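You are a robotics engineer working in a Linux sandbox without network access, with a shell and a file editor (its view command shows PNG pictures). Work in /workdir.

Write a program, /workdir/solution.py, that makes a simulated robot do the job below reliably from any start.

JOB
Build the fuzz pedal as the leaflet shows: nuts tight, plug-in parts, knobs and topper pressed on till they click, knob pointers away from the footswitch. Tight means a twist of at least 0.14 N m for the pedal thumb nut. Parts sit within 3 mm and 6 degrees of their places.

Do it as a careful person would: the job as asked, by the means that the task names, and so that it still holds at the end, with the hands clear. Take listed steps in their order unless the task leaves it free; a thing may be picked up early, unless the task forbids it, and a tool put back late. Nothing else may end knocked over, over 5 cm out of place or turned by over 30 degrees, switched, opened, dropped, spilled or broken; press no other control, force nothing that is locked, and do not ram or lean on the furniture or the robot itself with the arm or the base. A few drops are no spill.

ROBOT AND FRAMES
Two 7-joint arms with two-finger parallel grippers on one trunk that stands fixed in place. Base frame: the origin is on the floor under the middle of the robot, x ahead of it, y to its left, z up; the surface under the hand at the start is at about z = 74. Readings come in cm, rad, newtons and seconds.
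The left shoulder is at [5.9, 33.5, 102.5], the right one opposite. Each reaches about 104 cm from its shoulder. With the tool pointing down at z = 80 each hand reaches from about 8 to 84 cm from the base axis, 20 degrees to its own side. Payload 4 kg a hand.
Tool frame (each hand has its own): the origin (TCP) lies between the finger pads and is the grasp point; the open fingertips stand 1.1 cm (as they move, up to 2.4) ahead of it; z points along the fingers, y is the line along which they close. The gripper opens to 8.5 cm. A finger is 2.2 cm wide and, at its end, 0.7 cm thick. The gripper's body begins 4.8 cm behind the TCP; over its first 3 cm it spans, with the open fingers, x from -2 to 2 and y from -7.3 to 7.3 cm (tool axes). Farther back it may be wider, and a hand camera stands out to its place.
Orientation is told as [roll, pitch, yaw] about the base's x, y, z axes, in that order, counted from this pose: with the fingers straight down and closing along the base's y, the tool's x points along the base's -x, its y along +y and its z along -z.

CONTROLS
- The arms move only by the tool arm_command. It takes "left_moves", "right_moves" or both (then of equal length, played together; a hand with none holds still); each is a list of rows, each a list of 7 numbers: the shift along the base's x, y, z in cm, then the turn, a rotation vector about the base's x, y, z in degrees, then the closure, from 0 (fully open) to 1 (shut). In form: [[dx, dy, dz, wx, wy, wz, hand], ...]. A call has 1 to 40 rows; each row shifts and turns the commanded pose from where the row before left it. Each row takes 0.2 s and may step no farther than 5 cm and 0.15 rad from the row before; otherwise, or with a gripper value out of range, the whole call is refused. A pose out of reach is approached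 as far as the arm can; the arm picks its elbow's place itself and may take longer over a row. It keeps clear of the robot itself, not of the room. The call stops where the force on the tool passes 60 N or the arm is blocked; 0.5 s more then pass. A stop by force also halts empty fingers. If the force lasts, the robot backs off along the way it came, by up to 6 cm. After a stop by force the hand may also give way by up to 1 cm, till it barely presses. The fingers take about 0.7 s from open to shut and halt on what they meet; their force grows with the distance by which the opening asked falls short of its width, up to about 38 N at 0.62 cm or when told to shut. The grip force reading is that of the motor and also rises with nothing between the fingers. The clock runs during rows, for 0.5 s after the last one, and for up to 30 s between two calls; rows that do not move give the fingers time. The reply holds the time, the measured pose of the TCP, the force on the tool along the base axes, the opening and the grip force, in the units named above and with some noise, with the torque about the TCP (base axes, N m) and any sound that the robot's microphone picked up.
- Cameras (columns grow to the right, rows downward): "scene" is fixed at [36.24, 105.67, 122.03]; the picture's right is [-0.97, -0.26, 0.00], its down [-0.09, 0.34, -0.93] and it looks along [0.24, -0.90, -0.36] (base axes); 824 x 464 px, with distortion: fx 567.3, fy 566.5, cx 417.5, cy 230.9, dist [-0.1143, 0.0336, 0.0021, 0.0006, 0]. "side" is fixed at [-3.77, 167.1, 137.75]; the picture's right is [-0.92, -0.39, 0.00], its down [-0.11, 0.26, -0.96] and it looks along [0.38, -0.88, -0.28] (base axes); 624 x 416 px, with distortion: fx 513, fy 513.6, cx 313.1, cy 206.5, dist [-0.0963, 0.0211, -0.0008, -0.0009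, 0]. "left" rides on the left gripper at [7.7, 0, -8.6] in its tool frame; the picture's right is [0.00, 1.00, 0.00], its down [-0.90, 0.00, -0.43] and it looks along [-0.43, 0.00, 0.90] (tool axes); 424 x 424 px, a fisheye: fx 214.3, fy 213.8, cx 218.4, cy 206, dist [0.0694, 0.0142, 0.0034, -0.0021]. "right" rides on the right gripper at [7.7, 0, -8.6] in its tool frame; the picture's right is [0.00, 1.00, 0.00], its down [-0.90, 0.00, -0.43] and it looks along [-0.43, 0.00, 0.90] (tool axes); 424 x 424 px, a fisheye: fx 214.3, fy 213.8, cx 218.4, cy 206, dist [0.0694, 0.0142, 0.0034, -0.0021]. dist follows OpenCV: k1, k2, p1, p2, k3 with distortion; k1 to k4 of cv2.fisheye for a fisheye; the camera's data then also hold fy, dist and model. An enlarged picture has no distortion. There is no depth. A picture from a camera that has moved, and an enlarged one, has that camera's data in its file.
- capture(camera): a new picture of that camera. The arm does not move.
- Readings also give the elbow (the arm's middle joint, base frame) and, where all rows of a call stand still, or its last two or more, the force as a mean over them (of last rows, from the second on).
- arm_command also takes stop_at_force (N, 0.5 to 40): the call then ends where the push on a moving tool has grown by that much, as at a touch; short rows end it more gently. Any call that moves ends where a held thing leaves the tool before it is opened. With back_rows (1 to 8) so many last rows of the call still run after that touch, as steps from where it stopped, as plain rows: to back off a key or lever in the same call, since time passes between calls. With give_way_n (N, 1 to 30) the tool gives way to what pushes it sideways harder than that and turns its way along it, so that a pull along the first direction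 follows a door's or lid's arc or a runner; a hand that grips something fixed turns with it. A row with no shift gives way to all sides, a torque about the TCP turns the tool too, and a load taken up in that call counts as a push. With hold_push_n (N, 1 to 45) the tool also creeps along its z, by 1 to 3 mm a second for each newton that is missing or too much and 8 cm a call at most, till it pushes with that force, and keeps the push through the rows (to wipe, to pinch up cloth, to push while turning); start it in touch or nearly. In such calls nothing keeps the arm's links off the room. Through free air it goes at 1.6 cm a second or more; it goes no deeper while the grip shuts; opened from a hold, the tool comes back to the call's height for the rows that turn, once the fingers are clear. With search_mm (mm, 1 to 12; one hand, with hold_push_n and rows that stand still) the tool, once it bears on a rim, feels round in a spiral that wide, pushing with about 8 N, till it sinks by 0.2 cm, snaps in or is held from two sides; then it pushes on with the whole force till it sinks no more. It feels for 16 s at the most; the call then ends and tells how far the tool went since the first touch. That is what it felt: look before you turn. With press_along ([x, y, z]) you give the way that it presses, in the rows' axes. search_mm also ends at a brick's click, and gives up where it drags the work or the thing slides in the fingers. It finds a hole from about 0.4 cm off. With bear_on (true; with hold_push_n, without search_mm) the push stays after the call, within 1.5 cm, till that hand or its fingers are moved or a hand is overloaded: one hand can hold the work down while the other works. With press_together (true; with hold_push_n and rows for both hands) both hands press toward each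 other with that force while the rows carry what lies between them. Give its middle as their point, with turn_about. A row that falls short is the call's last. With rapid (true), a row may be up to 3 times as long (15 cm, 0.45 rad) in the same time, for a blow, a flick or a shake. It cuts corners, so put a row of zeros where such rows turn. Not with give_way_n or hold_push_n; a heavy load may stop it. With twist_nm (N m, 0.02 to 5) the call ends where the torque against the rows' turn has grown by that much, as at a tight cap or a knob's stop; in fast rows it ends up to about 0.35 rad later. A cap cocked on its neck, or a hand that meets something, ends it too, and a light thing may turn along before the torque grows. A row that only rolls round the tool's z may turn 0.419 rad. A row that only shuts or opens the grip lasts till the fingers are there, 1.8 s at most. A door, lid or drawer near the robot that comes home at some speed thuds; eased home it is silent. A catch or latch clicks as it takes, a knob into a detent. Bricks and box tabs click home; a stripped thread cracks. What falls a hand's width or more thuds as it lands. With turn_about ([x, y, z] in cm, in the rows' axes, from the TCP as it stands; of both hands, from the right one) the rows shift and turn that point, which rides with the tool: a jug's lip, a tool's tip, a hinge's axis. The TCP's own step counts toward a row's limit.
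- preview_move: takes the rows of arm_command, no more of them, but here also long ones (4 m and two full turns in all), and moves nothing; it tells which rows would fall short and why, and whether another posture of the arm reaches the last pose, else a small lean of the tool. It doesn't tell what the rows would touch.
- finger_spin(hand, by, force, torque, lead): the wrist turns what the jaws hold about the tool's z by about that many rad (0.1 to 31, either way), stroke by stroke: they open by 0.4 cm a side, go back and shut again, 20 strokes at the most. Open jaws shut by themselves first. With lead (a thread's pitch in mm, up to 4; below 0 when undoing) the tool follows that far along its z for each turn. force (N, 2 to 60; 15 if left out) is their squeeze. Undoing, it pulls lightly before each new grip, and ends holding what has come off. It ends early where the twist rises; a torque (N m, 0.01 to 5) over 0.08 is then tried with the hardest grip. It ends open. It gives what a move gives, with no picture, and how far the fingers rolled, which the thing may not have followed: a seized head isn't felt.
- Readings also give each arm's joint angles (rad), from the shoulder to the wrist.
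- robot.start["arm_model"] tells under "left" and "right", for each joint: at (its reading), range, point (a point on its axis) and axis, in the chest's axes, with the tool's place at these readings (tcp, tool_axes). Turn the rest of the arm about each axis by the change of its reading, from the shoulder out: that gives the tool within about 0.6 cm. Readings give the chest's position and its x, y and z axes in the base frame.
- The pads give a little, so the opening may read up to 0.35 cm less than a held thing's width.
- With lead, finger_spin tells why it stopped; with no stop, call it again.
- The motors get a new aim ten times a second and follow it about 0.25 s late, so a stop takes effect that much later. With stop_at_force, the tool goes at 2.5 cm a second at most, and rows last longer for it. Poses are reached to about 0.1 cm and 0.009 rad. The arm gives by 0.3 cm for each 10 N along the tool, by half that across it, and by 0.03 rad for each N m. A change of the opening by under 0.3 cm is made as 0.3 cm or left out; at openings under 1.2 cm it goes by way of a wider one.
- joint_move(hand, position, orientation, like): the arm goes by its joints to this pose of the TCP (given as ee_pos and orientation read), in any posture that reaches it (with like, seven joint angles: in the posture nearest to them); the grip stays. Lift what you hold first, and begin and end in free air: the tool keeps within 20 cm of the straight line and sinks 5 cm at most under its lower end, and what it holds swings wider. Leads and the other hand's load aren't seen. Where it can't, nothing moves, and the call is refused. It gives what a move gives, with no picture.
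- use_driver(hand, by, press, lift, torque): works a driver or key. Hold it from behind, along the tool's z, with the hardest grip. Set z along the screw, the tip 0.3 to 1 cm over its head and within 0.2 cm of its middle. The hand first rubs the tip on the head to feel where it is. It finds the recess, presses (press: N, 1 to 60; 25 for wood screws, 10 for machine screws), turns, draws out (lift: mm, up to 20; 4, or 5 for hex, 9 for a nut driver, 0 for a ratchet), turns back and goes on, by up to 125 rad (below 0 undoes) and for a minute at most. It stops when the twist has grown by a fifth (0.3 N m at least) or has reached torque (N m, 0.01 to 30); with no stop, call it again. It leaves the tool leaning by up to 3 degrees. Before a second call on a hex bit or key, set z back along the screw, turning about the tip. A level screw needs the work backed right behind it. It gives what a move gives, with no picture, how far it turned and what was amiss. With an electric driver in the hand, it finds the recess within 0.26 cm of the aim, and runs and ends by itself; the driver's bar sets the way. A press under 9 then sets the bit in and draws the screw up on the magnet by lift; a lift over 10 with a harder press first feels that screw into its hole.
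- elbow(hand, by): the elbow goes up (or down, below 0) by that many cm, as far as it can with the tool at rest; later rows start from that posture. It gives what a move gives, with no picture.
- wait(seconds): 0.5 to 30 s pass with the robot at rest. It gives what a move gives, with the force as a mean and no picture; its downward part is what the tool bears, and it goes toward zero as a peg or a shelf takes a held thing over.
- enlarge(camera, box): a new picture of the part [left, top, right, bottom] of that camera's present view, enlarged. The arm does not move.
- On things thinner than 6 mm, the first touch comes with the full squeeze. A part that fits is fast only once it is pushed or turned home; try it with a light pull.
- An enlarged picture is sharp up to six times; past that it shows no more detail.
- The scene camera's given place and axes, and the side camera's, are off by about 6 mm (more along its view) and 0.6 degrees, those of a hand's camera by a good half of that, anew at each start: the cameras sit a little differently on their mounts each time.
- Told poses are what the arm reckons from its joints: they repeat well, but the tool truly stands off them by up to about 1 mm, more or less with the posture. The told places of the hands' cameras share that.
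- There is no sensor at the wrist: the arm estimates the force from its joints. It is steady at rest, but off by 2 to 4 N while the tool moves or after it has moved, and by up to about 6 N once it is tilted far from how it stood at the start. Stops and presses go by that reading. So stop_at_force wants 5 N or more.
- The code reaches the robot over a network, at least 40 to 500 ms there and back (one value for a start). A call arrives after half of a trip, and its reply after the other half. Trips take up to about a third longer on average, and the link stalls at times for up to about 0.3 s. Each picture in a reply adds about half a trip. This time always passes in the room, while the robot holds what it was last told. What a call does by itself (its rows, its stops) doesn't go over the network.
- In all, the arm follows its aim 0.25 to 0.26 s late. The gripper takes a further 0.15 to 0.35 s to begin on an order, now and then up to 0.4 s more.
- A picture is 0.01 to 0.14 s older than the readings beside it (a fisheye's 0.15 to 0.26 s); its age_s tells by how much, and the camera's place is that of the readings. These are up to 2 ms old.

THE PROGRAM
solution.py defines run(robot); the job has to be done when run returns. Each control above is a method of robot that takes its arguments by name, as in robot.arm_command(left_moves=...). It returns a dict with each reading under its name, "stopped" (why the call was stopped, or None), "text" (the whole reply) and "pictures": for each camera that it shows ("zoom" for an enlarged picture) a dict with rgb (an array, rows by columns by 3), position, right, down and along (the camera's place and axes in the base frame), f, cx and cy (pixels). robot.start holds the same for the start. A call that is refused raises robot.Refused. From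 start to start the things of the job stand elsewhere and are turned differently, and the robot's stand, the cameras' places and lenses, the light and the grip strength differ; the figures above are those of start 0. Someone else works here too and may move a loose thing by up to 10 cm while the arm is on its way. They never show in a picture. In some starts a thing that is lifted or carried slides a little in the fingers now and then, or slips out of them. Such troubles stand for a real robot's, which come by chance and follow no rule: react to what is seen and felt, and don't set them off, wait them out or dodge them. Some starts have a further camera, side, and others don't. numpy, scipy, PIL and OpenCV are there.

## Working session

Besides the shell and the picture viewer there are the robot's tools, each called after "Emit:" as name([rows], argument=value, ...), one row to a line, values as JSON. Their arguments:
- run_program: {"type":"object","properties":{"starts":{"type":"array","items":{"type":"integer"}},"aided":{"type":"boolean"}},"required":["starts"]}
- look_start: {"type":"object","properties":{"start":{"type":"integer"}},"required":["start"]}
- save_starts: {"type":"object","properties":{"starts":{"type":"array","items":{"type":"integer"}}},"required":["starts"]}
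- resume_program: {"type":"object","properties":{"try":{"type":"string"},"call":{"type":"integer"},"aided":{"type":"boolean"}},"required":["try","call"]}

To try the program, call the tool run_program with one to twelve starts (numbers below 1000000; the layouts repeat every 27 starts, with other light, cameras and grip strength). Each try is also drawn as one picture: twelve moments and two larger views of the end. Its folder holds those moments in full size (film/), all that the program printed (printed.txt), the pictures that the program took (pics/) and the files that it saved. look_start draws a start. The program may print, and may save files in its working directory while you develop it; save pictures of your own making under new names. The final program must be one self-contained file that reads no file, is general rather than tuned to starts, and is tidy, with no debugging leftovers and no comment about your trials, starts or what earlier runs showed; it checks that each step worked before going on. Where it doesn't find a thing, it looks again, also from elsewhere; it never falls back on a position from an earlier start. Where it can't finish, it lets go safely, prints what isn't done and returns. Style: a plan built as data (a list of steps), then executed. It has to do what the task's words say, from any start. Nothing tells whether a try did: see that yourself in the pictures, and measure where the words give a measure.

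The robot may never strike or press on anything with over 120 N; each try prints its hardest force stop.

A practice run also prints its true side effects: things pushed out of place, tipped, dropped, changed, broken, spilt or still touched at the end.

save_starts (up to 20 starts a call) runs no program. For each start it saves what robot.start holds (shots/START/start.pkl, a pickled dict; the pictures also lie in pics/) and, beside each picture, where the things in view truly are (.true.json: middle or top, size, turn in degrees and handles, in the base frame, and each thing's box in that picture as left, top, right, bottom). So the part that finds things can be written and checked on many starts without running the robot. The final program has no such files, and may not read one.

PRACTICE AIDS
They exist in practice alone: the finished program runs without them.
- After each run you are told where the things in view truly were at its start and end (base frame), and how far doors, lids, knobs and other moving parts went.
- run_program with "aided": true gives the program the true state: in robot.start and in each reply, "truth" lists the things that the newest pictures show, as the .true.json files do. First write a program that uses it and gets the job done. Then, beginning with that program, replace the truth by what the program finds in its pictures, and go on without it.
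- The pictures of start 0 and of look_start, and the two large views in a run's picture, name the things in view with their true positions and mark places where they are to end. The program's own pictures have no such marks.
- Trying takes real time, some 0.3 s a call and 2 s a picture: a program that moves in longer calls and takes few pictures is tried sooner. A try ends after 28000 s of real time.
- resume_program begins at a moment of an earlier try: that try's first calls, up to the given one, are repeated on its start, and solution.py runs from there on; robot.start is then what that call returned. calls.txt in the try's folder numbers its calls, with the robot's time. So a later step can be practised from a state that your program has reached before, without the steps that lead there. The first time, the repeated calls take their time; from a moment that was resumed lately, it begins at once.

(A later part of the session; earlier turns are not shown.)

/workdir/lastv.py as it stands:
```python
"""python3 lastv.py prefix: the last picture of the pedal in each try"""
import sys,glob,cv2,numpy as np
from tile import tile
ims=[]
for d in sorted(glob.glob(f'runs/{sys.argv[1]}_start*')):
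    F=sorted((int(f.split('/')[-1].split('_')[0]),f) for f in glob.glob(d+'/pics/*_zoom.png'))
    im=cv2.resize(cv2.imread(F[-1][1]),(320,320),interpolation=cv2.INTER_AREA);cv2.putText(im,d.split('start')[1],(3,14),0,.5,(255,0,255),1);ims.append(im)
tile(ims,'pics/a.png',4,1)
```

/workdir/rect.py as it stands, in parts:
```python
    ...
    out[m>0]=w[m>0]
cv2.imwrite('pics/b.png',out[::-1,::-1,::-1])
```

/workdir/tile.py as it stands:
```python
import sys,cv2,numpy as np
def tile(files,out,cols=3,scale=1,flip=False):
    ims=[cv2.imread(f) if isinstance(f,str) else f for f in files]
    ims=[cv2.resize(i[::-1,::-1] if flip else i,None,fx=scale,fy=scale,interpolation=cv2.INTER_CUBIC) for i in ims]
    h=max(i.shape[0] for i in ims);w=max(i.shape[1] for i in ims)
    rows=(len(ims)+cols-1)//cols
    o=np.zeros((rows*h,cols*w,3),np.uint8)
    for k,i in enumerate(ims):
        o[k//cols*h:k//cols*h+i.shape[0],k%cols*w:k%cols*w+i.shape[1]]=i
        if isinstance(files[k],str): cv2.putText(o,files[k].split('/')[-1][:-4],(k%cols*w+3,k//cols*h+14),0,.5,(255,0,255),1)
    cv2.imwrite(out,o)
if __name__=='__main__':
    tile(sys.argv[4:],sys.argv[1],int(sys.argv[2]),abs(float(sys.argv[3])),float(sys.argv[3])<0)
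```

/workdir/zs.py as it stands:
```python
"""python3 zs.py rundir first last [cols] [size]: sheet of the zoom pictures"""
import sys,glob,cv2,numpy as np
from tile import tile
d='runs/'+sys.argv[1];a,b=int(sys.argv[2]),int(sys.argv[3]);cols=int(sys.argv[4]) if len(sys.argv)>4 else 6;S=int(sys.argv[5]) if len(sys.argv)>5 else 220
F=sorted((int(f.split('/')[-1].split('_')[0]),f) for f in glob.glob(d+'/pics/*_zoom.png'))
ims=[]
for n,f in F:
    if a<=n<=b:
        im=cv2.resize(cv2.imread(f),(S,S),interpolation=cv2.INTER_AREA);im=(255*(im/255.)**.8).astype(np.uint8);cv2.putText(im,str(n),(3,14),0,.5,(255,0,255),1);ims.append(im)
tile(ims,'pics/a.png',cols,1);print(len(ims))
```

Emit:
run_program(starts=[212,213,214,215,216,217,218,219,220,221,222,223])

```text
start 212: the program ran to its end; ended at 2757 s after 991 calls; force stops 0; side effects: none; picture: runs/034_start212/film.png
truly, at the start (base frame, cm): pedal base middle [72.5, -2.5, 78.3], turned -90.0 degrees; board spacer middle [59.3, 33.4, 75.7], turned 104.0 degrees; board spacer middle [59.6, 40.1, 74.6], turned -7.0 degrees; board spacer middle [57.1, 28.2, 75.7], turned 47.0 degrees; board spacer middle [62.2, 16.8, 75.7], turned 122.0 degrees; fuzz circuit board middle [74.0, 14.5, 78.3], turned -90.0 degrees; block battery middle [50.9, -28.5, 75.3], turned -83.0 degrees; pedal wall frame middle [73.5, -20.0, 77.1], turned -90.0 degrees; pedal face plate middle [74.0, 30.5, 77.3], turned -90.0 degrees; germanium transistor middle [68.1, -11.0, 75.6], turned 125.0 degrees; germanium transistor middle [60.3, 4.6, 75.6], turned 74.0 degrees; clipping module middle [62.6, 9.0, 75.7], turned 12.0 degrees; pedal thumb nut middle [55.6, 20.4, 75.7], turned 75.0 degrees; pedal thumb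 nut middle [60.6, -6.2, 75.7], turned 91.0 degrees; pedal thumb nut middle [51.6, -16.8, 75.0], turned 84.0 degrees; pedal thumb nut middle [52.0, -2.5, 74.8], turned 97.0 degrees
truly, at the end (base frame, cm): pedal base middle [72.8, -2.4, 78.3], turned -89.0 degrees; board spacer middle [65.7, 2.5, 76.8], turned 53.0 degrees; board spacer middle [65.9, -7.5, 76.8], turned -67.0 degrees; board spacer middle [79.9, -7.3, 76.8], turned 9.0 degrees; board spacer middle [79.7, 2.7, 76.8], turned 156.0 degrees; fuzz circuit board middle [72.8, -2.4, 79.7], turned -89.0 degrees; block battery middle [70.3, -2.5, 78.4], turned -89.0 degrees; pedal wall frame middle [72.8, -2.4, 78.2], turned -89.0 degrees; pedal face plate middle [72.8, -2.4, 81.4], turned -89.0 degrees; germanium transistor middle [73.5, -6.6, 78.6], turned -106.0 degrees; clipping module middle [73.4, -2.5, 78.6], turned 91.0 degrees; pedal thumb nut middle [79.7, 2.7, 81.1], turned -10.0 degrees; pedal thumb nut middle [65.8, -7.5, 81.1], turned -172.0 degrees; pedal thumb nut middle [79.8, -7.3, 81.1], turned 38.0 degrees; pedal thumb nut middle [65.7, 2.5, 81.1], turned 18.0 degrees; pedal knob middle [76.4, 1.0, 81.6], turned -90.0 degrees
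Trying to lay the circuit board: the left hand was stopped on its way: stopped in row 6 (left hand): the held thing left the tool; the commanded pose is now the measured one.
Trying to tuck in the battery: the left hand was stopped on its way: stopped in row 5 (left hand): the held thing left the tool; the commanded pose is now the measured one.
The pedal is built.

start 213: the program ran to its end; ended at 2366 s after 871 calls; force stops 0; side effects: none; picture: runs/034_start213/film.png
truly, at the start (base frame, cm): pedal base middle [72.5, -2.5, 78.3], turned -90.0 degrees; board spacer middle [65.1, 41.7, 74.6], turned -28.0 degrees; board spacer middle [59.8, 32.2, 75.7], turned 83.0 degrees; board spacer middle [51.4, 25.9, 74.6], turned -95.0 degrees; board spacer middle [57.2, 14.7, 75.7], turned -152.0 degrees; fuzz circuit board middle [74.0, 14.5, 78.3], turned -90.0 degrees; block battery middle [53.1, -28.5, 75.9], turned 134.0 degrees; pedal wall frame middle [73.5, -20.0, 77.1], turned -90.0 degrees; pedal face plate middle [74.0, 30.5, 77.3], turned -90.0 degrees; germanium transistor middle [60.3, 9.6, 75.6], turned 27.0 degrees; germanium transistor middle [54.2, -19.0, 75.6], turned 82.0 degrees; clipping module middle [60.7, -22.2, 75.7], turned -8.0 degrees; pedal thumb nut middle [50.9, 6.4, 75.0], turned 95.0 degrees; pedal thumb nut middle [51.9, -3.5, 75.0], turned -94.0 degrees; pedal thumb nut middle [63.0, 20.2, 75.7], turned 134.0 degrees; pedal thumb nut middle [59.2, -6.4, 75.7], turned 139.0 degrees
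truly, at the end (base frame, cm): pedal base middle [72.7, -2.3, 78.3], turned -90.0 degrees; board spacer middle [65.7, -7.2, 76.8], turned 8.0 degrees; board spacer middle [65.7, 2.8, 76.8], turned 107.0 degrees; board spacer middle [79.7, -7.3, 76.8], turned 22.0 degrees; board spacer middle [79.7, 2.8, 76.8], turned -153.0 degrees; fuzz circuit board middle [72.7, -2.3, 79.7], turned -90.0 degrees; block battery middle [70.2, -2.2, 78.4], turned 90.0 degrees; pedal wall frame middle [72.6, -2.4, 78.2], turned -90.0 degrees; pedal face plate middle [72.7, -2.3, 81.4], turned -90.0 degrees; germanium transistor middle [73.3, 1.9, 78.6], turned 99.0 degrees; germanium transistor middle [73.3, -6.5, 78.6], turned -104.0 degrees; clipping module middle [73.3, -2.2, 78.6], turned 90.0 degrees; pedal thumb nut middle [79.7, -7.3, 81.1], turned -67.0 degrees; pedal thumb nut middle [65.7, 2.7, 81.1], turned -176.0 degrees; pedal thumb nut middle [79.7, 2.7, 81.1], turned -134.0 degrees; pedal thumb nut middle [65.7, -7.3, 81.1], turned -122.0 degrees
Trying to lay the circuit board: the left hand was stopped on its way: stopped in row 8 (left hand): the held thing left the tool; the commanded pose is now the measured one.
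The pedal is built.

start 214: the program ran to its end; ended at 2820 s after 1008 calls; force stops 0; side effects: none; picture: runs/034_start214/film.png
truly, at the start (base frame, cm): pedal base middle [72.5, -12.5, 78.3], turned -90.0 degrees; board spacer middle [55.5, 27.0, 75.7], turned -144.0 degrees; board spacer middle [61.7, 27.7, 75.7], turned -20.0 degrees; board spacer middle [56.5, 16.7, 75.7], turned -33.0 degrees; board spacer middle [61.9, -7.3, 75.7], turned -16.0 degrees; fuzz circuit board middle [74.0, 4.5, 78.3], turned -90.0 degrees; block battery middle [55.8, -36.8, 75.9], turned -168.0 degrees; pedal wall frame middle [73.5, -30.0, 77.1], turned -90.0 degrees; pedal face plate middle [74.0, 20.5, 77.3], turned -90.0 degrees; germanium transistor middle [61.9, -1.0, 75.6], turned -144.0 degrees; germanium transistor middle [58.8, -8.6, 75.6], turned -44.0 degrees; clipping module middle [70.2, -39.6, 75.7], turned -20.0 degrees; pedal thumb nut middle [59.1, -13.2, 75.7], turned -14.0 degrees; pedal thumb nut middle [53.5, -22.0, 75.7], turned 61.0 degrees; pedal thumb nut middle [53.3, 11.4, 75.7], turned 156.0 degrees; pedal thumb nut middle [52.1, -27.7, 74.8], turned -69.0 degrees
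truly, at the end (base frame, cm): pedal base middle [72.4, -12.3, 78.3], turned -89.0 degrees; board spacer middle [65.5, -17.4, 76.8], turned 129.0 degrees; board spacer middle [65.4, -7.4, 76.8], turned -30.0 degrees; board spacer middle [79.5, -17.2, 76.8], turned -120.0 degrees; board spacer middle [79.3, -7.3, 76.8], turned 5.0 degrees; fuzz circuit board middle [72.4, -12.3, 79.7], turned -89.0 degrees; block battery middle [69.9, -12.3, 78.4], turned -89.0 degrees; pedal wall frame middle [72.4, -12.3, 78.2], turned -88.0 degrees; pedal face plate middle [72.4, -12.3, 81.4], turned -89.0 degrees; pedal thumb nut middle [65.4, -17.4, 81.1], turned -93.0 degrees; pedal thumb nut middle [65.3, -7.4, 81.1], turned -34.0 degrees; pedal thumb nut middle [79.3, -7.2, 81.1], turned 155.0 degrees; pedal thumb nut middle [79.4, -17.2, 81.1], turned 44.0 degrees; pedal knob middle [76.0, -8.9, 81.6], turned -89.0 degrees; pedal knob middle [76.0, -12.3, 81.6], turned -91.0 degrees; pedal knob middle [76.1, -15.7, 81.6], turned -88.0 degrees
Trying to lay the wall frame: the wall frame does not go into its seat.
Trying to press the red knob: the fingers met something on their way to the red knob.
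The pedal is built.

start 215: the program ran to its end; ended at 2720 s after 974 calls; force stops 0; side effects: none; picture: runs/034_start215/film.png
truly, at the start (base frame, cm): pedal base middle [72.5, -2.5, 78.3], turned -90.0 degrees; board spacer middle [56.2, 40.9, 74.6], turned 27.0 degrees; board spacer middle [54.4, 36.1, 75.7], turned -148.0 degrees; board spacer middle [61.6, 27.2, 75.7], turned -125.0 degrees; board spacer middle [55.8, 14.7, 75.7], turned 55.0 degrees; fuzz circuit board middle [74.0, 14.5, 78.3], turned -90.0 degrees; block battery middle [57.4, -26.2, 75.9], turned 91.0 degrees; pedal wall frame middle [73.5, -20.0, 77.1], turned -90.0 degrees; pedal face plate middle [74.0, 30.5, 77.3], turned -90.0 degrees; germanium transistor middle [59.9, -18.4, 75.6], turned -34.0 degrees; germanium transistor middle [51.7, -13.0, 74.5], turned -172.0 degrees; clipping module middle [51.4, 6.2, 74.6], turned 154.0 degrees; pedal thumb nut middle [61.0, 8.7, 75.7], turned -71.0 degrees; pedal thumb nut middle [60.8, -11.0, 75.7], turned 8.0 degrees; pedal thumb nut middle [60.0, -3.6, 75.7], turned -117.0 degrees; pedal thumb nut middle [53.9, -2.1, 75.7], turned -156.0 degrees
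truly, at the end (base frame, cm): pedal base middle [72.4, -2.1, 78.3], turned -89.0 degrees; board spacer middle [65.6, -7.2, 76.8], turned -103.0 degrees; board spacer middle [65.4, 2.8, 76.8], turned 158.0 degrees; board spacer middle [79.6, -7.0, 76.8], turned -126.0 degrees; board spacer middle [79.4, 3.0, 76.8], turned 95.0 degrees; fuzz circuit board middle [72.5, -2.1, 79.7], turned -89.0 degrees; block battery middle [69.9, -2.2, 78.4], turned 91.0 degrees; pedal wall frame middle [72.4, -2.0, 78.2], turned -89.0 degrees; pedal face plate middle [72.5, -2.1, 81.4], turned -89.0 degrees; clipping module middle [73.1, -2.0, 78.6], turned 91.0 degrees; pedal thumb nut middle [79.5, -7.0, 81.1], turned -36.0 degrees; pedal thumb nut middle [65.3, 2.8, 81.1], turned -119.0 degrees; pedal thumb nut middle [65.5, -7.2, 81.1], turned -68.0 degrees; pedal thumb nut middle [79.3, 3.0, 81.1], turned -80.0 degrees; pedal knob middle [76.0, 1.4, 81.6], turned -89.0 degrees; pedal knob middle [76.1, -2.0, 81.6], turned -89.0 degrees
Trying to lay the face plate: the face plate did not come up: stopped in row 3 (left hand): the held thing left the tool; the commanded pose is now the measured one.
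Trying to screw the thumb nut: the right hand was stopped on its way: stopped in row 9 (right hand): the held thing left the tool; the commanded pose is now the measured one.
Trying to screw the thumb nut: the left hand was stopped on its way: stopped in row 7 (left hand): the held thing left the tool; the commanded pose is now the measured one.
The pedal is built.

start 216: the program ran to its end; ended at 2314 s after 835 calls; force stops 0; side effects: none; picture: runs/034_start216/film.png
truly, at the start (base frame, cm): pedal base middle [72.5, -2.5, 78.3], turned -90.0 degrees; board spacer middle [66.3, 46.9, 74.6], turned -177.0 degrees; board spacer middle [53.7, 34.3, 75.7], turned -49.0 degrees; board spacer middle [55.1, 27.9, 75.7], turned 88.0 degrees; board spacer middle [51.0, 14.1, 74.6], turned -90.0 degrees; fuzz circuit board middle [74.0, 14.5, 78.3], turned -90.0 degrees; block battery middle [59.7, -29.0, 75.9], turned -149.0 degrees; pedal wall frame middle [73.5, -20.0, 77.1], turned -90.0 degrees; pedal face plate middle [74.0, 30.5, 77.3], turned -90.0 degrees; germanium transistor middle [52.9, 7.0, 75.6], turned 87.0 degrees; germanium transistor middle [52.1, -11.1, 74.5], turned 64.0 degrees; clipping module middle [55.2, -6.5, 75.7], turned 18.0 degrees; pedal thumb nut middle [61.2, 8.9, 75.7], turned 140.0 degrees; pedal thumb nut middle [60.0, -15.0, 75.7], turned -41.0 degrees; pedal thumb nut middle [57.8, -0.7, 75.7], turned 170.0 degrees; pedal thumb nut middle [53.4, -1.9, 75.7], turned 151.0 degrees
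truly, at the end (base frame, cm): pedal base middle [72.7, -2.4, 78.3], turned -89.0 degrees; board spacer middle [65.8, -7.4, 76.8], turned -3.0 degrees; board spacer middle [65.7, 2.6, 76.8], turned 109.0 degrees; board spacer middle [79.8, -7.3, 76.8], turned 26.0 degrees; board spacer middle [79.7, 2.8, 76.8], turned 158.0 degrees; fuzz circuit board middle [72.8, -2.3, 79.7], turned -89.0 degrees; block battery middle [70.2, -2.4, 78.4], turned -89.0 degrees; pedal wall frame middle [72.8, -2.4, 78.2], turned -89.0 degrees; pedal face plate middle [72.8, -2.3, 81.4], turned -89.0 degrees; germanium transistor middle [73.3, 1.9, 78.6], turned 140.0 degrees; germanium transistor middle [73.4, -6.5, 78.5], turned 117.0 degrees; clipping module middle [73.4, -2.3, 78.6], turned 91.0 degrees; pedal thumb nut middle [65.7, 2.5, 81.1], turned 7.0 degrees; pedal thumb nut middle [79.8, -7.3, 81.1], turned -23.0 degrees; pedal thumb nut middle [65.8, -7.5, 81.1], turned 11.0 degrees; pedal thumb nut middle [79.7, 2.7, 81.1], turned -20.0 degrees
Trying to press the red knob: the red knob does not click home.
The pedal is built.

start 217: the program ran to its end; ended at 2185 s after 783 calls; force stops 0; side effects: none; picture: runs/034_start217/film.png
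truly, at the start (base frame, cm): pedal base middle [72.5, -12.5, 78.3], turned -90.0 degrees; board spacer middle [72.5, 37.9, 74.6], turned 140.0 degrees; board spacer middle [59.3, 33.1, 74.6], turned -89.0 degrees; board spacer middle [54.3, 18.2, 75.7], turned -134.0 degrees; board spacer middle [53.9, -7.5, 75.7], turned 99.0 degrees; fuzz circuit board middle [74.0, 4.5, 78.3], turned -90.0 degrees; block battery middle [82.8, -45.6, 75.9], turned -105.0 degrees; pedal wall frame middle [73.5, -30.0, 77.1], turned -90.0 degrees; pedal face plate middle [74.0, 20.5, 77.3], turned -90.0 degrees; germanium transistor middle [56.5, -4.0, 75.6], turned 19.0 degrees; germanium transistor middle [54.6, -34.2, 75.6], turned -17.0 degrees; clipping module middle [51.7, -24.2, 75.1], turned 146.0 degrees; pedal thumb nut middle [59.2, 7.7, 75.7], turned 27.0 degrees; pedal thumb nut middle [60.6, -12.1, 75.7], turned -37.0 degrees; pedal thumb nut middle [56.2, 12.8, 75.7], turned 131.0 degrees; pedal thumb nut middle [53.2, 0.6, 75.7], turned -53.0 degrees
truly, at the end (base frame, cm): pedal base middle [72.3, -12.4, 78.3], turned -90.0 degrees; board spacer middle [65.3, -7.4, 76.8], turned -82.0 degrees; board spacer middle [79.4, -17.3, 76.8], turned 170.0 degrees; board spacer middle [79.3, -7.3, 76.8], turned 126.0 degrees; fuzz circuit board middle [72.3, -12.4, 79.7], turned -90.0 degrees; block battery middle [69.8, -12.4, 78.4], turned -90.0 degrees; pedal wall frame middle [72.2, -12.4, 78.2], turned -90.0 degrees; pedal face plate middle [72.3, -12.4, 81.4], turned -90.0 degrees; germanium transistor middle [72.9, -8.2, 78.6], turned 87.0 degrees; germanium transistor middle [72.9, -16.6, 78.6], turned -105.0 degrees; clipping module middle [72.9, -12.4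, 78.6], turned 91.0 degrees; pedal thumb nut middle [79.3, -17.3, 81.1], turned 67.0 degrees; pedal thumb nut middle [65.3, -17.4, 81.1], turned -45.0 degrees; pedal thumb nut middle [79.2, -7.3, 81.1], turned 94.0 degrees; pedal thumb nut middle [65.2, -7.4, 81.1], turned 146.0 degrees; pedal knob middle [75.9, -8.9, 81.6], turned -90.0 degrees
Trying to lay the wall frame: the wall frame is no longer where it was.
The pedal is built.

start 218: the program ran to its end; ended at 2837 s after 1021 calls; force stops 0; side effects: none; picture: runs/034_start218/film.png
truly, at the start (base frame, cm): pedal base middle [72.5, -2.5, 78.3], turned -90.0 degrees; board spacer middle [62.5, 30.3, 75.7], turned -176.0 degrees; board spacer middle [74.5, 41.9, 74.6], turned 172.0 degrees; board spacer middle [57.5, 24.9, 75.7], turned -90.0 degrees; board spacer middle [61.6, 0.0, 75.7], turned -127.0 degrees; fuzz circuit board middle [74.0, 14.5, 78.3], turned -90.0 degrees; block battery middle [52.5, -27.0, 75.8], turned -135.0 degrees; pedal wall frame middle [74.4, -27.3, 77.1], turned 91.0 degrees; pedal face plate middle [74.0, 30.5, 77.3], turned -90.0 degrees; germanium transistor middle [60.8, 15.8, 75.6], turned 20.0 degrees; germanium transistor middle [59.0, 11.7, 75.6], turned 111.0 degrees; clipping module middle [56.3, -7.0, 75.7], turned -180.0 degrees; pedal thumb nut middle [59.5, 7.8, 75.7], turned 85.0 degrees; pedal thumb nut middle [65.2, -13.4, 75.7], turned 112.0 degrees; pedal thumb nut middle [55.9, 20.5, 75.7], turned -157.0 degrees; pedal thumb nut middle [62.0, 21.0, 75.7], turned 126.0 degrees
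truly, at the end (base frame, cm): pedal base middle [72.3, -2.3, 78.3], turned -90.0 degrees; board spacer middle [65.3, 2.7, 76.8], turned 24.0 degrees; board spacer middle [65.4, -7.3, 76.8], turned 122.0 degrees; board spacer middle [79.4, -7.2, 76.8], turned -77.0 degrees; board spacer middle [79.4, 2.8, 76.8], turned -122.0 degrees; fuzz circuit board middle [72.4, -2.2, 79.7], turned -90.0 degrees; block battery middle [69.8, -2.2, 78.5], turned -90.0 degrees; pedal wall frame middle [72.4, -2.3, 78.2], turned 90.0 degrees; pedal face plate middle [72.4, -2.2, 81.4], turned -90.0 degrees; clipping module middle [73.0, -2.2, 78.6], turned 90.0 degrees; pedal thumb nut middle [65.3, 2.7, 81.1], turned -118.0 degrees; pedal thumb nut middle [65.3, -7.3, 81.1], turned 123.0 degrees; pedal thumb nut middle [79.3, 2.8, 81.1], turned -154.0 degrees; pedal thumb nut middle [79.3, -7.2, 81.1], turned 82.0 degrees; pedal knob middle [76.0, 1.2, 81.6], turned -91.0 degrees; pedal knob middle [76.0, -2.2, 81.6], turned -90.0 degrees
Trying to lay the spacer: the spacer has left the fingers.
Trying to press the teal knob: the right hand was stopped on its way: stopped in row 14 (right hand): the held thing left the tool; the commanded pose is now the measured one.
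Trying to press the red knob: the left hand was stopped on its way: stopped in row 10 (left hand): the held thing left the tool; the commanded pose is now the measured one.
The pedal is built.

start 219: the program ran to its end; ended at 2742 s after 922 calls; force stops 0; side effects: none; picture: runs/034_start219/film.png
truly, at the start (base frame, cm): pedal base middle [72.5, -7.5, 78.3], turned -90.0 degrees; board spacer middle [55.3, 31.3, 75.7], turned 115.0 degrees; board spacer middle [58.5, 34.0, 74.6], turned 81.0 degrees; board spacer middle [54.8, 20.2, 75.7], turned 116.0 degrees; board spacer middle [55.9, 14.6, 75.7], turned -94.0 degrees; fuzz circuit board middle [74.0, 9.5, 78.3], turned -90.0 degrees; block battery middle [60.8, -30.4, 75.9], turned 26.0 degrees; pedal wall frame middle [73.5, -25.0, 77.1], turned -90.0 degrees; pedal face plate middle [74.0, 25.5, 77.3], turned -90.0 degrees; germanium transistor middle [61.8, -2.5, 75.6], turned 102.0 degrees; clipping module middle [62.0, 4.3, 75.7], turned -107.0 degrees; pedal thumb nut middle [52.0, 13.6, 74.6], turned 25.0 degrees; pedal thumb nut middle [61.6, 11.4, 75.7], turned 23.0 degrees; pedal thumb nut middle [50.2, 5.4, 74.6], turned 22.0 degrees; pedal thumb nut middle [57.8, 2.7, 75.7], turned -73.0 degrees; pedal knob middle [75.5, -38.0, 76.0], turned -50.0 degrees
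truly, at the end (base frame, cm): pedal base middle [72.0, -7.2, 78.3], turned -90.0 degrees; board spacer middle [65.0, -2.3, 76.8], turned -60.0 degrees; board spacer middle [65.0, -12.2, 76.8], turned -62.0 degrees; board spacer middle [79.1, -12.2, 76.8], turned 75.0 degrees; board spacer middle [79.0, -2.1, 76.8], turned -46.0 degrees; fuzz circuit board middle [72.1, -7.2, 79.7], turned -90.0 degrees; block battery middle [69.5, -7.2, 78.4], turned 90.0 degrees; pedal wall frame middle [72.1, -7.1, 78.2], turned -90.0 degrees; pedal face plate middle [72.1, -7.2, 81.5], turned -90.0 degrees; germanium transistor middle [72.6, -3.0, 78.6], turned 110.0 degrees; clipping module middle [72.7, -7.1, 78.6], turned 90.0 degrees; pedal thumb nut middle [79.0, -2.2, 81.2], turned -179.0 degrees; pedal thumb nut middle [65.0, -2.3, 81.2], turned 55.0 degrees; pedal thumb nut middle [79.0, -12.2, 81.1], turned -132.0 degrees; pedal thumb nut middle [65.0, -12.3, 81.1], turned -168.0 degrees; pedal knob middle [75.6, -3.7, 81.6], turned -90.0 degrees
Trying to screw the thumb nut: the nut did not come tight on the face plate.
Trying to screw the thumb nut: the nut did not come tight on the face plate.
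The pedal is built.

start 220: the program ran to its end; ended at 2467 s after 825 calls; force stops 0; side effects: none; picture: runs/034_start220/film.png
truly, at the start (base frame, cm): pedal base middle [72.5, 2.5, 78.3], turned -90.0 degrees; board spacer middle [63.2, 35.8, 75.7], turned 135.0 degrees; board spacer middle [63.7, 48.7, 74.6], turned -109.0 degrees; board spacer middle [59.1, 30.6, 75.7], turned 175.0 degrees; board spacer middle [62.6, 15.2, 75.7], turned 50.0 degrees; fuzz circuit board middle [74.0, 19.5, 78.3], turned -90.0 degrees; block battery middle [76.7, -28.6, 75.9], turned -98.0 degrees; pedal wall frame middle [73.5, -15.0, 77.1], turned -90.0 degrees; pedal face plate middle [74.0, 35.5, 77.3], turned -90.0 degrees; germanium transistor middle [58.6, -3.3, 75.6], turned -47.0 degrees; germanium transistor middle [53.0, 6.8, 75.6], turned -51.0 degrees; clipping module middle [51.9, -7.8, 74.7], turned 89.0 degrees; pedal thumb nut middle [63.2, 21.2, 75.7], turned 35.0 degrees; pedal thumb nut middle [57.3, 4.2, 75.7], turned 7.0 degrees; pedal thumb nut middle [53.1, 0.8, 75.7], turned 44.0 degrees; pedal thumb nut middle [57.3, 8.7, 75.7], turned -144.0 degrees
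truly, at the end (base frame, cm): pedal base middle [72.5, 2.6, 78.3], turned -91.0 degrees; board spacer middle [65.5, -2.3, 76.8], turned -168.0 degrees; board spacer middle [79.5, -2.5, 76.8], turned 126.0 degrees; board spacer middle [79.6, 7.5, 76.8], turned -23.0 degrees; fuzz circuit board middle [72.5, 2.6, 79.7], turned -91.0 degrees; block battery middle [70.0, 2.7, 78.4], turned -91.0 degrees; pedal wall frame middle [72.4, 2.5, 78.2], turned -91.0 degrees; pedal face plate middle [72.5, 2.6, 81.4], turned -91.0 degrees; clipping module middle [73.1, 2.5, 78.6], turned 89.0 degrees; pedal thumb nut middle [79.4, -2.5, 81.1], turned -180.0 degrees; pedal thumb nut middle [65.4, -2.3, 81.1], turned 132.0 degrees; pedal thumb nut middle [79.5, 7.5, 81.1], turned -21.0 degrees; pedal thumb nut middle [65.5, 7.7, 81.1], turned 45.0 degrees; pedal knob middle [76.1, 5.9, 81.6], turned -91.0 degrees; pedal knob middle [76.1, 2.5, 81.6], turned -93.0 degrees; pedal knob middle [76.0, -0.9, 81.6], turned -92.0 degrees
The pedal is built.

start 221: the program ran to its end; ended at 2366 s after 902 calls; force stops 0; side effects: none; picture: runs/034_start221/film.png
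truly, at the start (base frame, cm): pedal base middle [72.5, -2.5, 78.3], turned -90.0 degrees; board spacer middle [57.7, 39.5, 74.6], turned -180.0 degrees; board spacer middle [54.6, 43.5, 74.6], turned -109.0 degrees; board spacer middle [57.5, 24.9, 75.7], turned -90.0 degrees; board spacer middle [54.8, 14.5, 75.7], turned 129.0 degrees; fuzz circuit board middle [74.0, 14.5, 78.3], turned -90.0 degrees; block battery middle [53.4, -6.8, 75.9], turned 38.0 degrees; pedal wall frame middle [73.5, -20.0, 77.1], turned -90.0 degrees; pedal face plate middle [74.0, 30.5, 77.3], turned -90.0 degrees; germanium transistor middle [61.6, -24.7, 75.6], turned 80.0 degrees; germanium transistor middle [59.9, -12.9, 75.6], turned 5.0 degrees; clipping module middle [51.3, -25.3, 74.9], turned -113.0 degrees; pedal thumb nut middle [53.2, 20.8, 75.7], turned -21.0 degrees; pedal thumb nut middle [61.3, -17.6, 75.7], turned -87.0 degrees; pedal thumb nut middle [53.2, -19.1, 75.7], turned -106.0 degrees; pedal thumb nut middle [53.4, 9.3, 75.7], turned 112.0 degrees
truly, at the end (base frame, cm): pedal base middle [72.6, -2.4, 78.3], turned -89.0 degrees; board spacer middle [65.6, 2.5, 76.8], turned 113.0 degrees; board spacer middle [65.7, -7.5, 76.8], turned -103.0 degrees; board spacer middle [79.7, -7.4, 76.8], turned -110.0 degrees; board spacer middle [79.6, 2.6, 76.8], turned 140.0 degrees; fuzz circuit board middle [72.6, -2.4, 79.7], turned -89.0 degrees; block battery middle [70.1, -2.5, 78.4], turned 91.0 degrees; pedal wall frame middle [72.5, -2.3, 78.2], turned -89.0 degrees; pedal face plate middle [72.6, -2.4, 81.4], turned -89.0 degrees; clipping module middle [73.2, -2.5, 78.6], turned 92.0 degrees; pedal thumb nut middle [79.6, 2.7, 81.1], turned 155.0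 degrees; pedal thumb nut middle [65.7, -7.5, 81.1], turned -110.0 degrees; pedal thumb nut middle [79.7, -7.3, 81.1], turned 169.0 degrees; pedal thumb nut middle [65.6, 2.5, 81.1], turned 11.0 degrees; pedal knob middle [76.2, 1.0, 81.6], turned -89.0 degrees; pedal knob middle [76.2, -2.4, 81.6], turned -90.0 degrees
Trying to lay the spacer: the spacer is no longer where it was.
The pedal is built.

start 222: the program ran to its end; ended at 3057 s after 1038 calls; force stops 0; side effects: none; picture: runs/034_start222/film.png
truly, at the start (base frame, cm): pedal base middle [72.5, -12.5, 78.3], turned -90.0 degrees; board spacer middle [68.4, 36.0, 74.6], turned 179.0 degrees; board spacer middle [57.6, 29.7, 74.6], turned 110.0 degrees; board spacer middle [61.1, 15.0, 75.7], turned -54.0 degrees; board spacer middle [57.8, -6.4, 75.7], turned 92.0 degrees; fuzz circuit board middle [74.0, 4.5, 78.3], turned -90.0 degrees; block battery middle [57.8, -39.5, 75.9], turned -90.0 degrees; pedal wall frame middle [73.5, -30.0, 77.1], turned -90.0 degrees; pedal face plate middle [74.0, 20.5, 77.3], turned -90.0 degrees; germanium transistor middle [58.9, -17.3, 75.6], turned 98.0 degrees; clipping module middle [56.9, -33.6, 75.9], turned 0.0 degrees; pedal thumb nut middle [54.1, 8.9, 75.7], turned -46.0 degrees; pedal thumb nut middle [57.6, -10.4, 75.7], turned 97.0 degrees; pedal thumb nut middle [50.9, -18.7, 75.0], turned -95.0 degrees; pedal thumb nut middle [53.6, -4.1, 75.7], turned 16.0 degrees; pedal knob middle [84.4, -18.2, 76.0], turned -57.0 degrees
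truly, at the end (base frame, cm): pedal base middle [72.4, -12.4, 78.3], turned -90.0 degrees; board spacer middle [65.4, -17.4, 76.8], turned 116.0 degrees; board spacer middle [65.4, -7.5, 76.8], turned -29.0 degrees; board spacer middle [79.4, -7.5, 76.8], turned 30.0 degrees; fuzz circuit board middle [72.3, -12.4, 79.7], turned -90.0 degrees; block battery middle [69.8, -12.4, 78.4], turned -90.0 degrees; pedal wall frame middle [72.2, -12.4, 78.2], turned -90.0 degrees; pedal face plate middle [72.4, -12.4, 81.4], turned -90.0 degrees; clipping module middle [72.9, -12.5, 78.6], turned 90.0 degrees; pedal thumb nut middle [79.4, -7.4, 81.1], turned 169.0 degrees; pedal thumb nut middle [65.4, -17.5, 81.1], turned 13.0 degrees; pedal thumb nut middle [79.4, -17.4, 81.1], turned 37.0 degrees; pedal thumb nut middle [65.4, -7.5, 81.1], turned -98.0 degrees; pedal knob middle [75.9, -9.0, 81.6], turned -90.0 degrees; pedal knob middle [75.9, -12.4, 81.6], turned -90.0 degrees; pedal knob middle [75.9, -15.8, 81.6], turned -90.0 degrees
The pedal is built.

start 223: the program ran to its end; ended at 2564 s after 923 calls; force stops 0; side effects: none; picture: runs/034_start223/film.png
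truly, at the start (base frame, cm): pedal base middle [72.5, -2.5, 78.3], turned -90.0 degrees; board spacer middle [74.7, 43.7, 74.6], turned 22.0 degrees; board spacer middle [64.8, 44.1, 74.6], turned 57.0 degrees; board spacer middle [60.1, 26.1, 75.7], turned -64.0 degrees; board spacer middle [61.7, 16.6, 75.7], turned -70.0 degrees; fuzz circuit board middle [74.0, 14.5, 78.3], turned -90.0 degrees; block battery middle [51.3, -26.7, 75.3], turned -90.0 degrees; pedal wall frame middle [73.5, -20.0, 77.1], turned -90.0 degrees; pedal face plate middle [74.0, 30.5, 77.3], turned -90.0 degrees; germanium transistor middle [61.6, -5.5, 75.6], turned -45.0 degrees; germanium transistor middle [55.9, -7.8, 75.6], turned 123.0 degrees; clipping module middle [54.2, 7.4, 75.7], turned 54.0 degrees; pedal thumb nut middle [52.0, 23.8, 74.8], turned 63.0 degrees; pedal thumb nut middle [61.3, -14.2, 75.7], turned -9.0 degrees; pedal thumb nut middle [51.9, -0.8, 75.0], turned 88.0 degrees; pedal thumb nut middle [58.9, 4.6, 75.7], turned -6.0 degrees
truly, at the end (base frame, cm): pedal base middle [72.6, -2.3, 78.3], turned -90.0 degrees; board spacer middle [65.6, 2.7, 76.8], turned -139.0 degrees; board spacer middle [65.6, -7.2, 76.8], turned 37.0 degrees; board spacer middle [79.6, 2.8, 76.8], turned -9.0 degrees; fuzz circuit board middle [72.6, -2.2, 79.7], turned -90.0 degrees; block battery middle [70.1, -2.3, 78.4], turned -90.0 degrees; pedal wall frame middle [72.5, -2.3, 78.2], turned -90.0 degrees; pedal face plate middle [72.5, -2.3, 81.4], turned -90.0 degrees; germanium transistor middle [73.2, -6.4, 78.6], turned -168.0 degrees; clipping module middle [73.2, -2.2, 78.6], turned 90.0 degrees; pedal thumb nut middle [79.5, 2.7, 81.1], turned -161.0 degrees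; pedal thumb nut middle [65.5, 2.7, 81.1], turned -5.0 degrees; pedal thumb nut middle [79.6, -7.3, 81.1], turned 44.0 degrees; pedal thumb nut middle [65.6, -7.3, 81.1], turned 146.0 degrees; pedal knob middle [76.2, 1.2, 81.6], turned -90.0 degrees; pedal knob middle [76.2, -2.2, 81.6], turned -88.0 degrees
Trying to lay the spacer: the fingers did not get the spacer.
Trying to press the transistor: the fingers did not get the transistor.
Trying to screw the thumb nut: the nut did not come tight on the face plate.
The pedal is built.
```

```bash
cd /workdir && python3 lastv.py 034
for s in 219 223; do echo $s; awk '$4=="finger_spin"' runs/034_start$s/calls.txt | tr '\n' ';' | sed 's/ s finger_spin//g'; echo; done; echo 204; awk '$4=="finger_spin"' runs/033_start204/calls.txt | tr '\n' ';' | sed 's/ s finger_spin//g'
```

```text
219
481 1170.3;482 1241.4;483 1291.1;506 1402.5;507 1466.4;592 1717.0;643 1874.5;691 2046.8;692 2118.0;693 2172.0;728 2307.5;729 2374.5;
223
586 1287.6;587 1358.9;588 1398.7;602 1431.1;604 1447.7;625 1537.0;626 1608.3;627 1656.4;681 1841.1;682 1912.1;683 1951.5;726 2104.9;727 2177.1;728 2216.6;
204
518 1185.3;519 1257.2;520 1303.0;542 1372.9;557 1410.6;559 1473.8;560 1545.8;561 1583.5;595 1718.0;596 1789.3;597 1827.8;658 2048.7;659 2120.4;660 2169.0;
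```

View /workdir/pics/a.png

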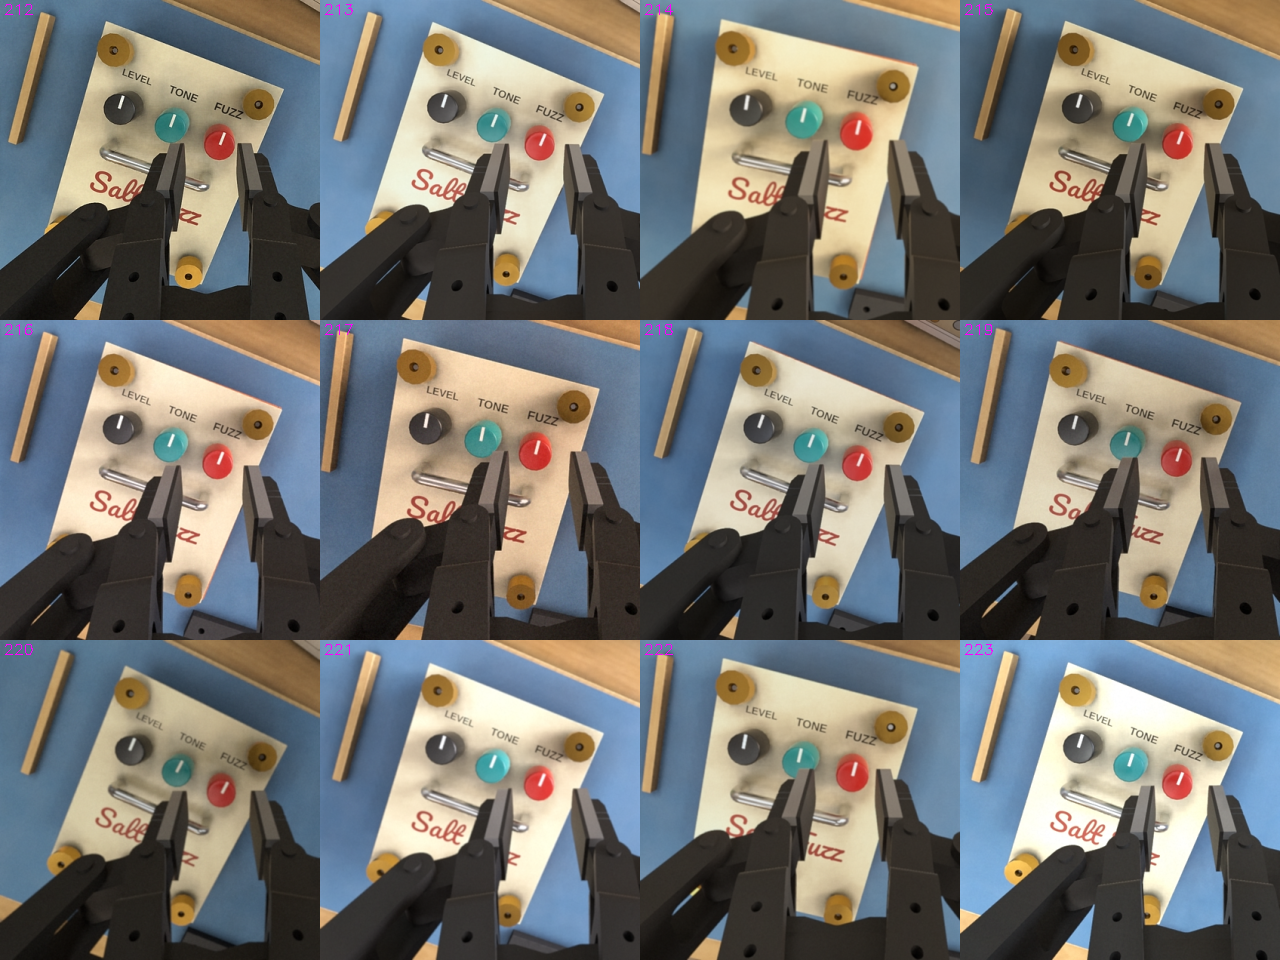

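```bash
cd /workdir && cat > topv.py <<'E'
"""python3 topv.py prefix: an inspection view of the topper (the widest view before the black knob) and the last film moment"""
import sys,glob,cv2,numpy as np
from tile import tile
ims=[]
for d in sorted(glob.glob(f'runs/{sys.argv[1]}_start*')):
    im=cv2.imread(sorted(glob.glob(d+'/film/*.png'))[-1]);h,w=im.shape[:2]
    hsv=cv2.cvtColor(im,cv2.COLOR_BGR2HSV);m=(hsv[...,0]>4)&(hsv[...,0]<13)&(hsv[...,1]>190)&(hsv[...,2]>130);m[:int(h*.42)]=0;m[:,:int(w*.3)]=0;m[:,int(w*.62):]=0
    y,x=np.median(np.argwhere(m),0)
    im=cv2.resize(cv2.getRectSubPix(im,(int(w*.17),int(w*.115)),(float(x),float(y-8))),(426,288),interpolation=cv2.INTER_CUBIC)
    cv2.putText(im,d.split('start')[1],(3,14),0,.5,(255,0,255),1);ims.append(im)
tile(ims,'pics/b.png',3,1)
E
python3 topv.py 034; python3 zs.py 034_start219 525 790 12 106
```

```text
63
```

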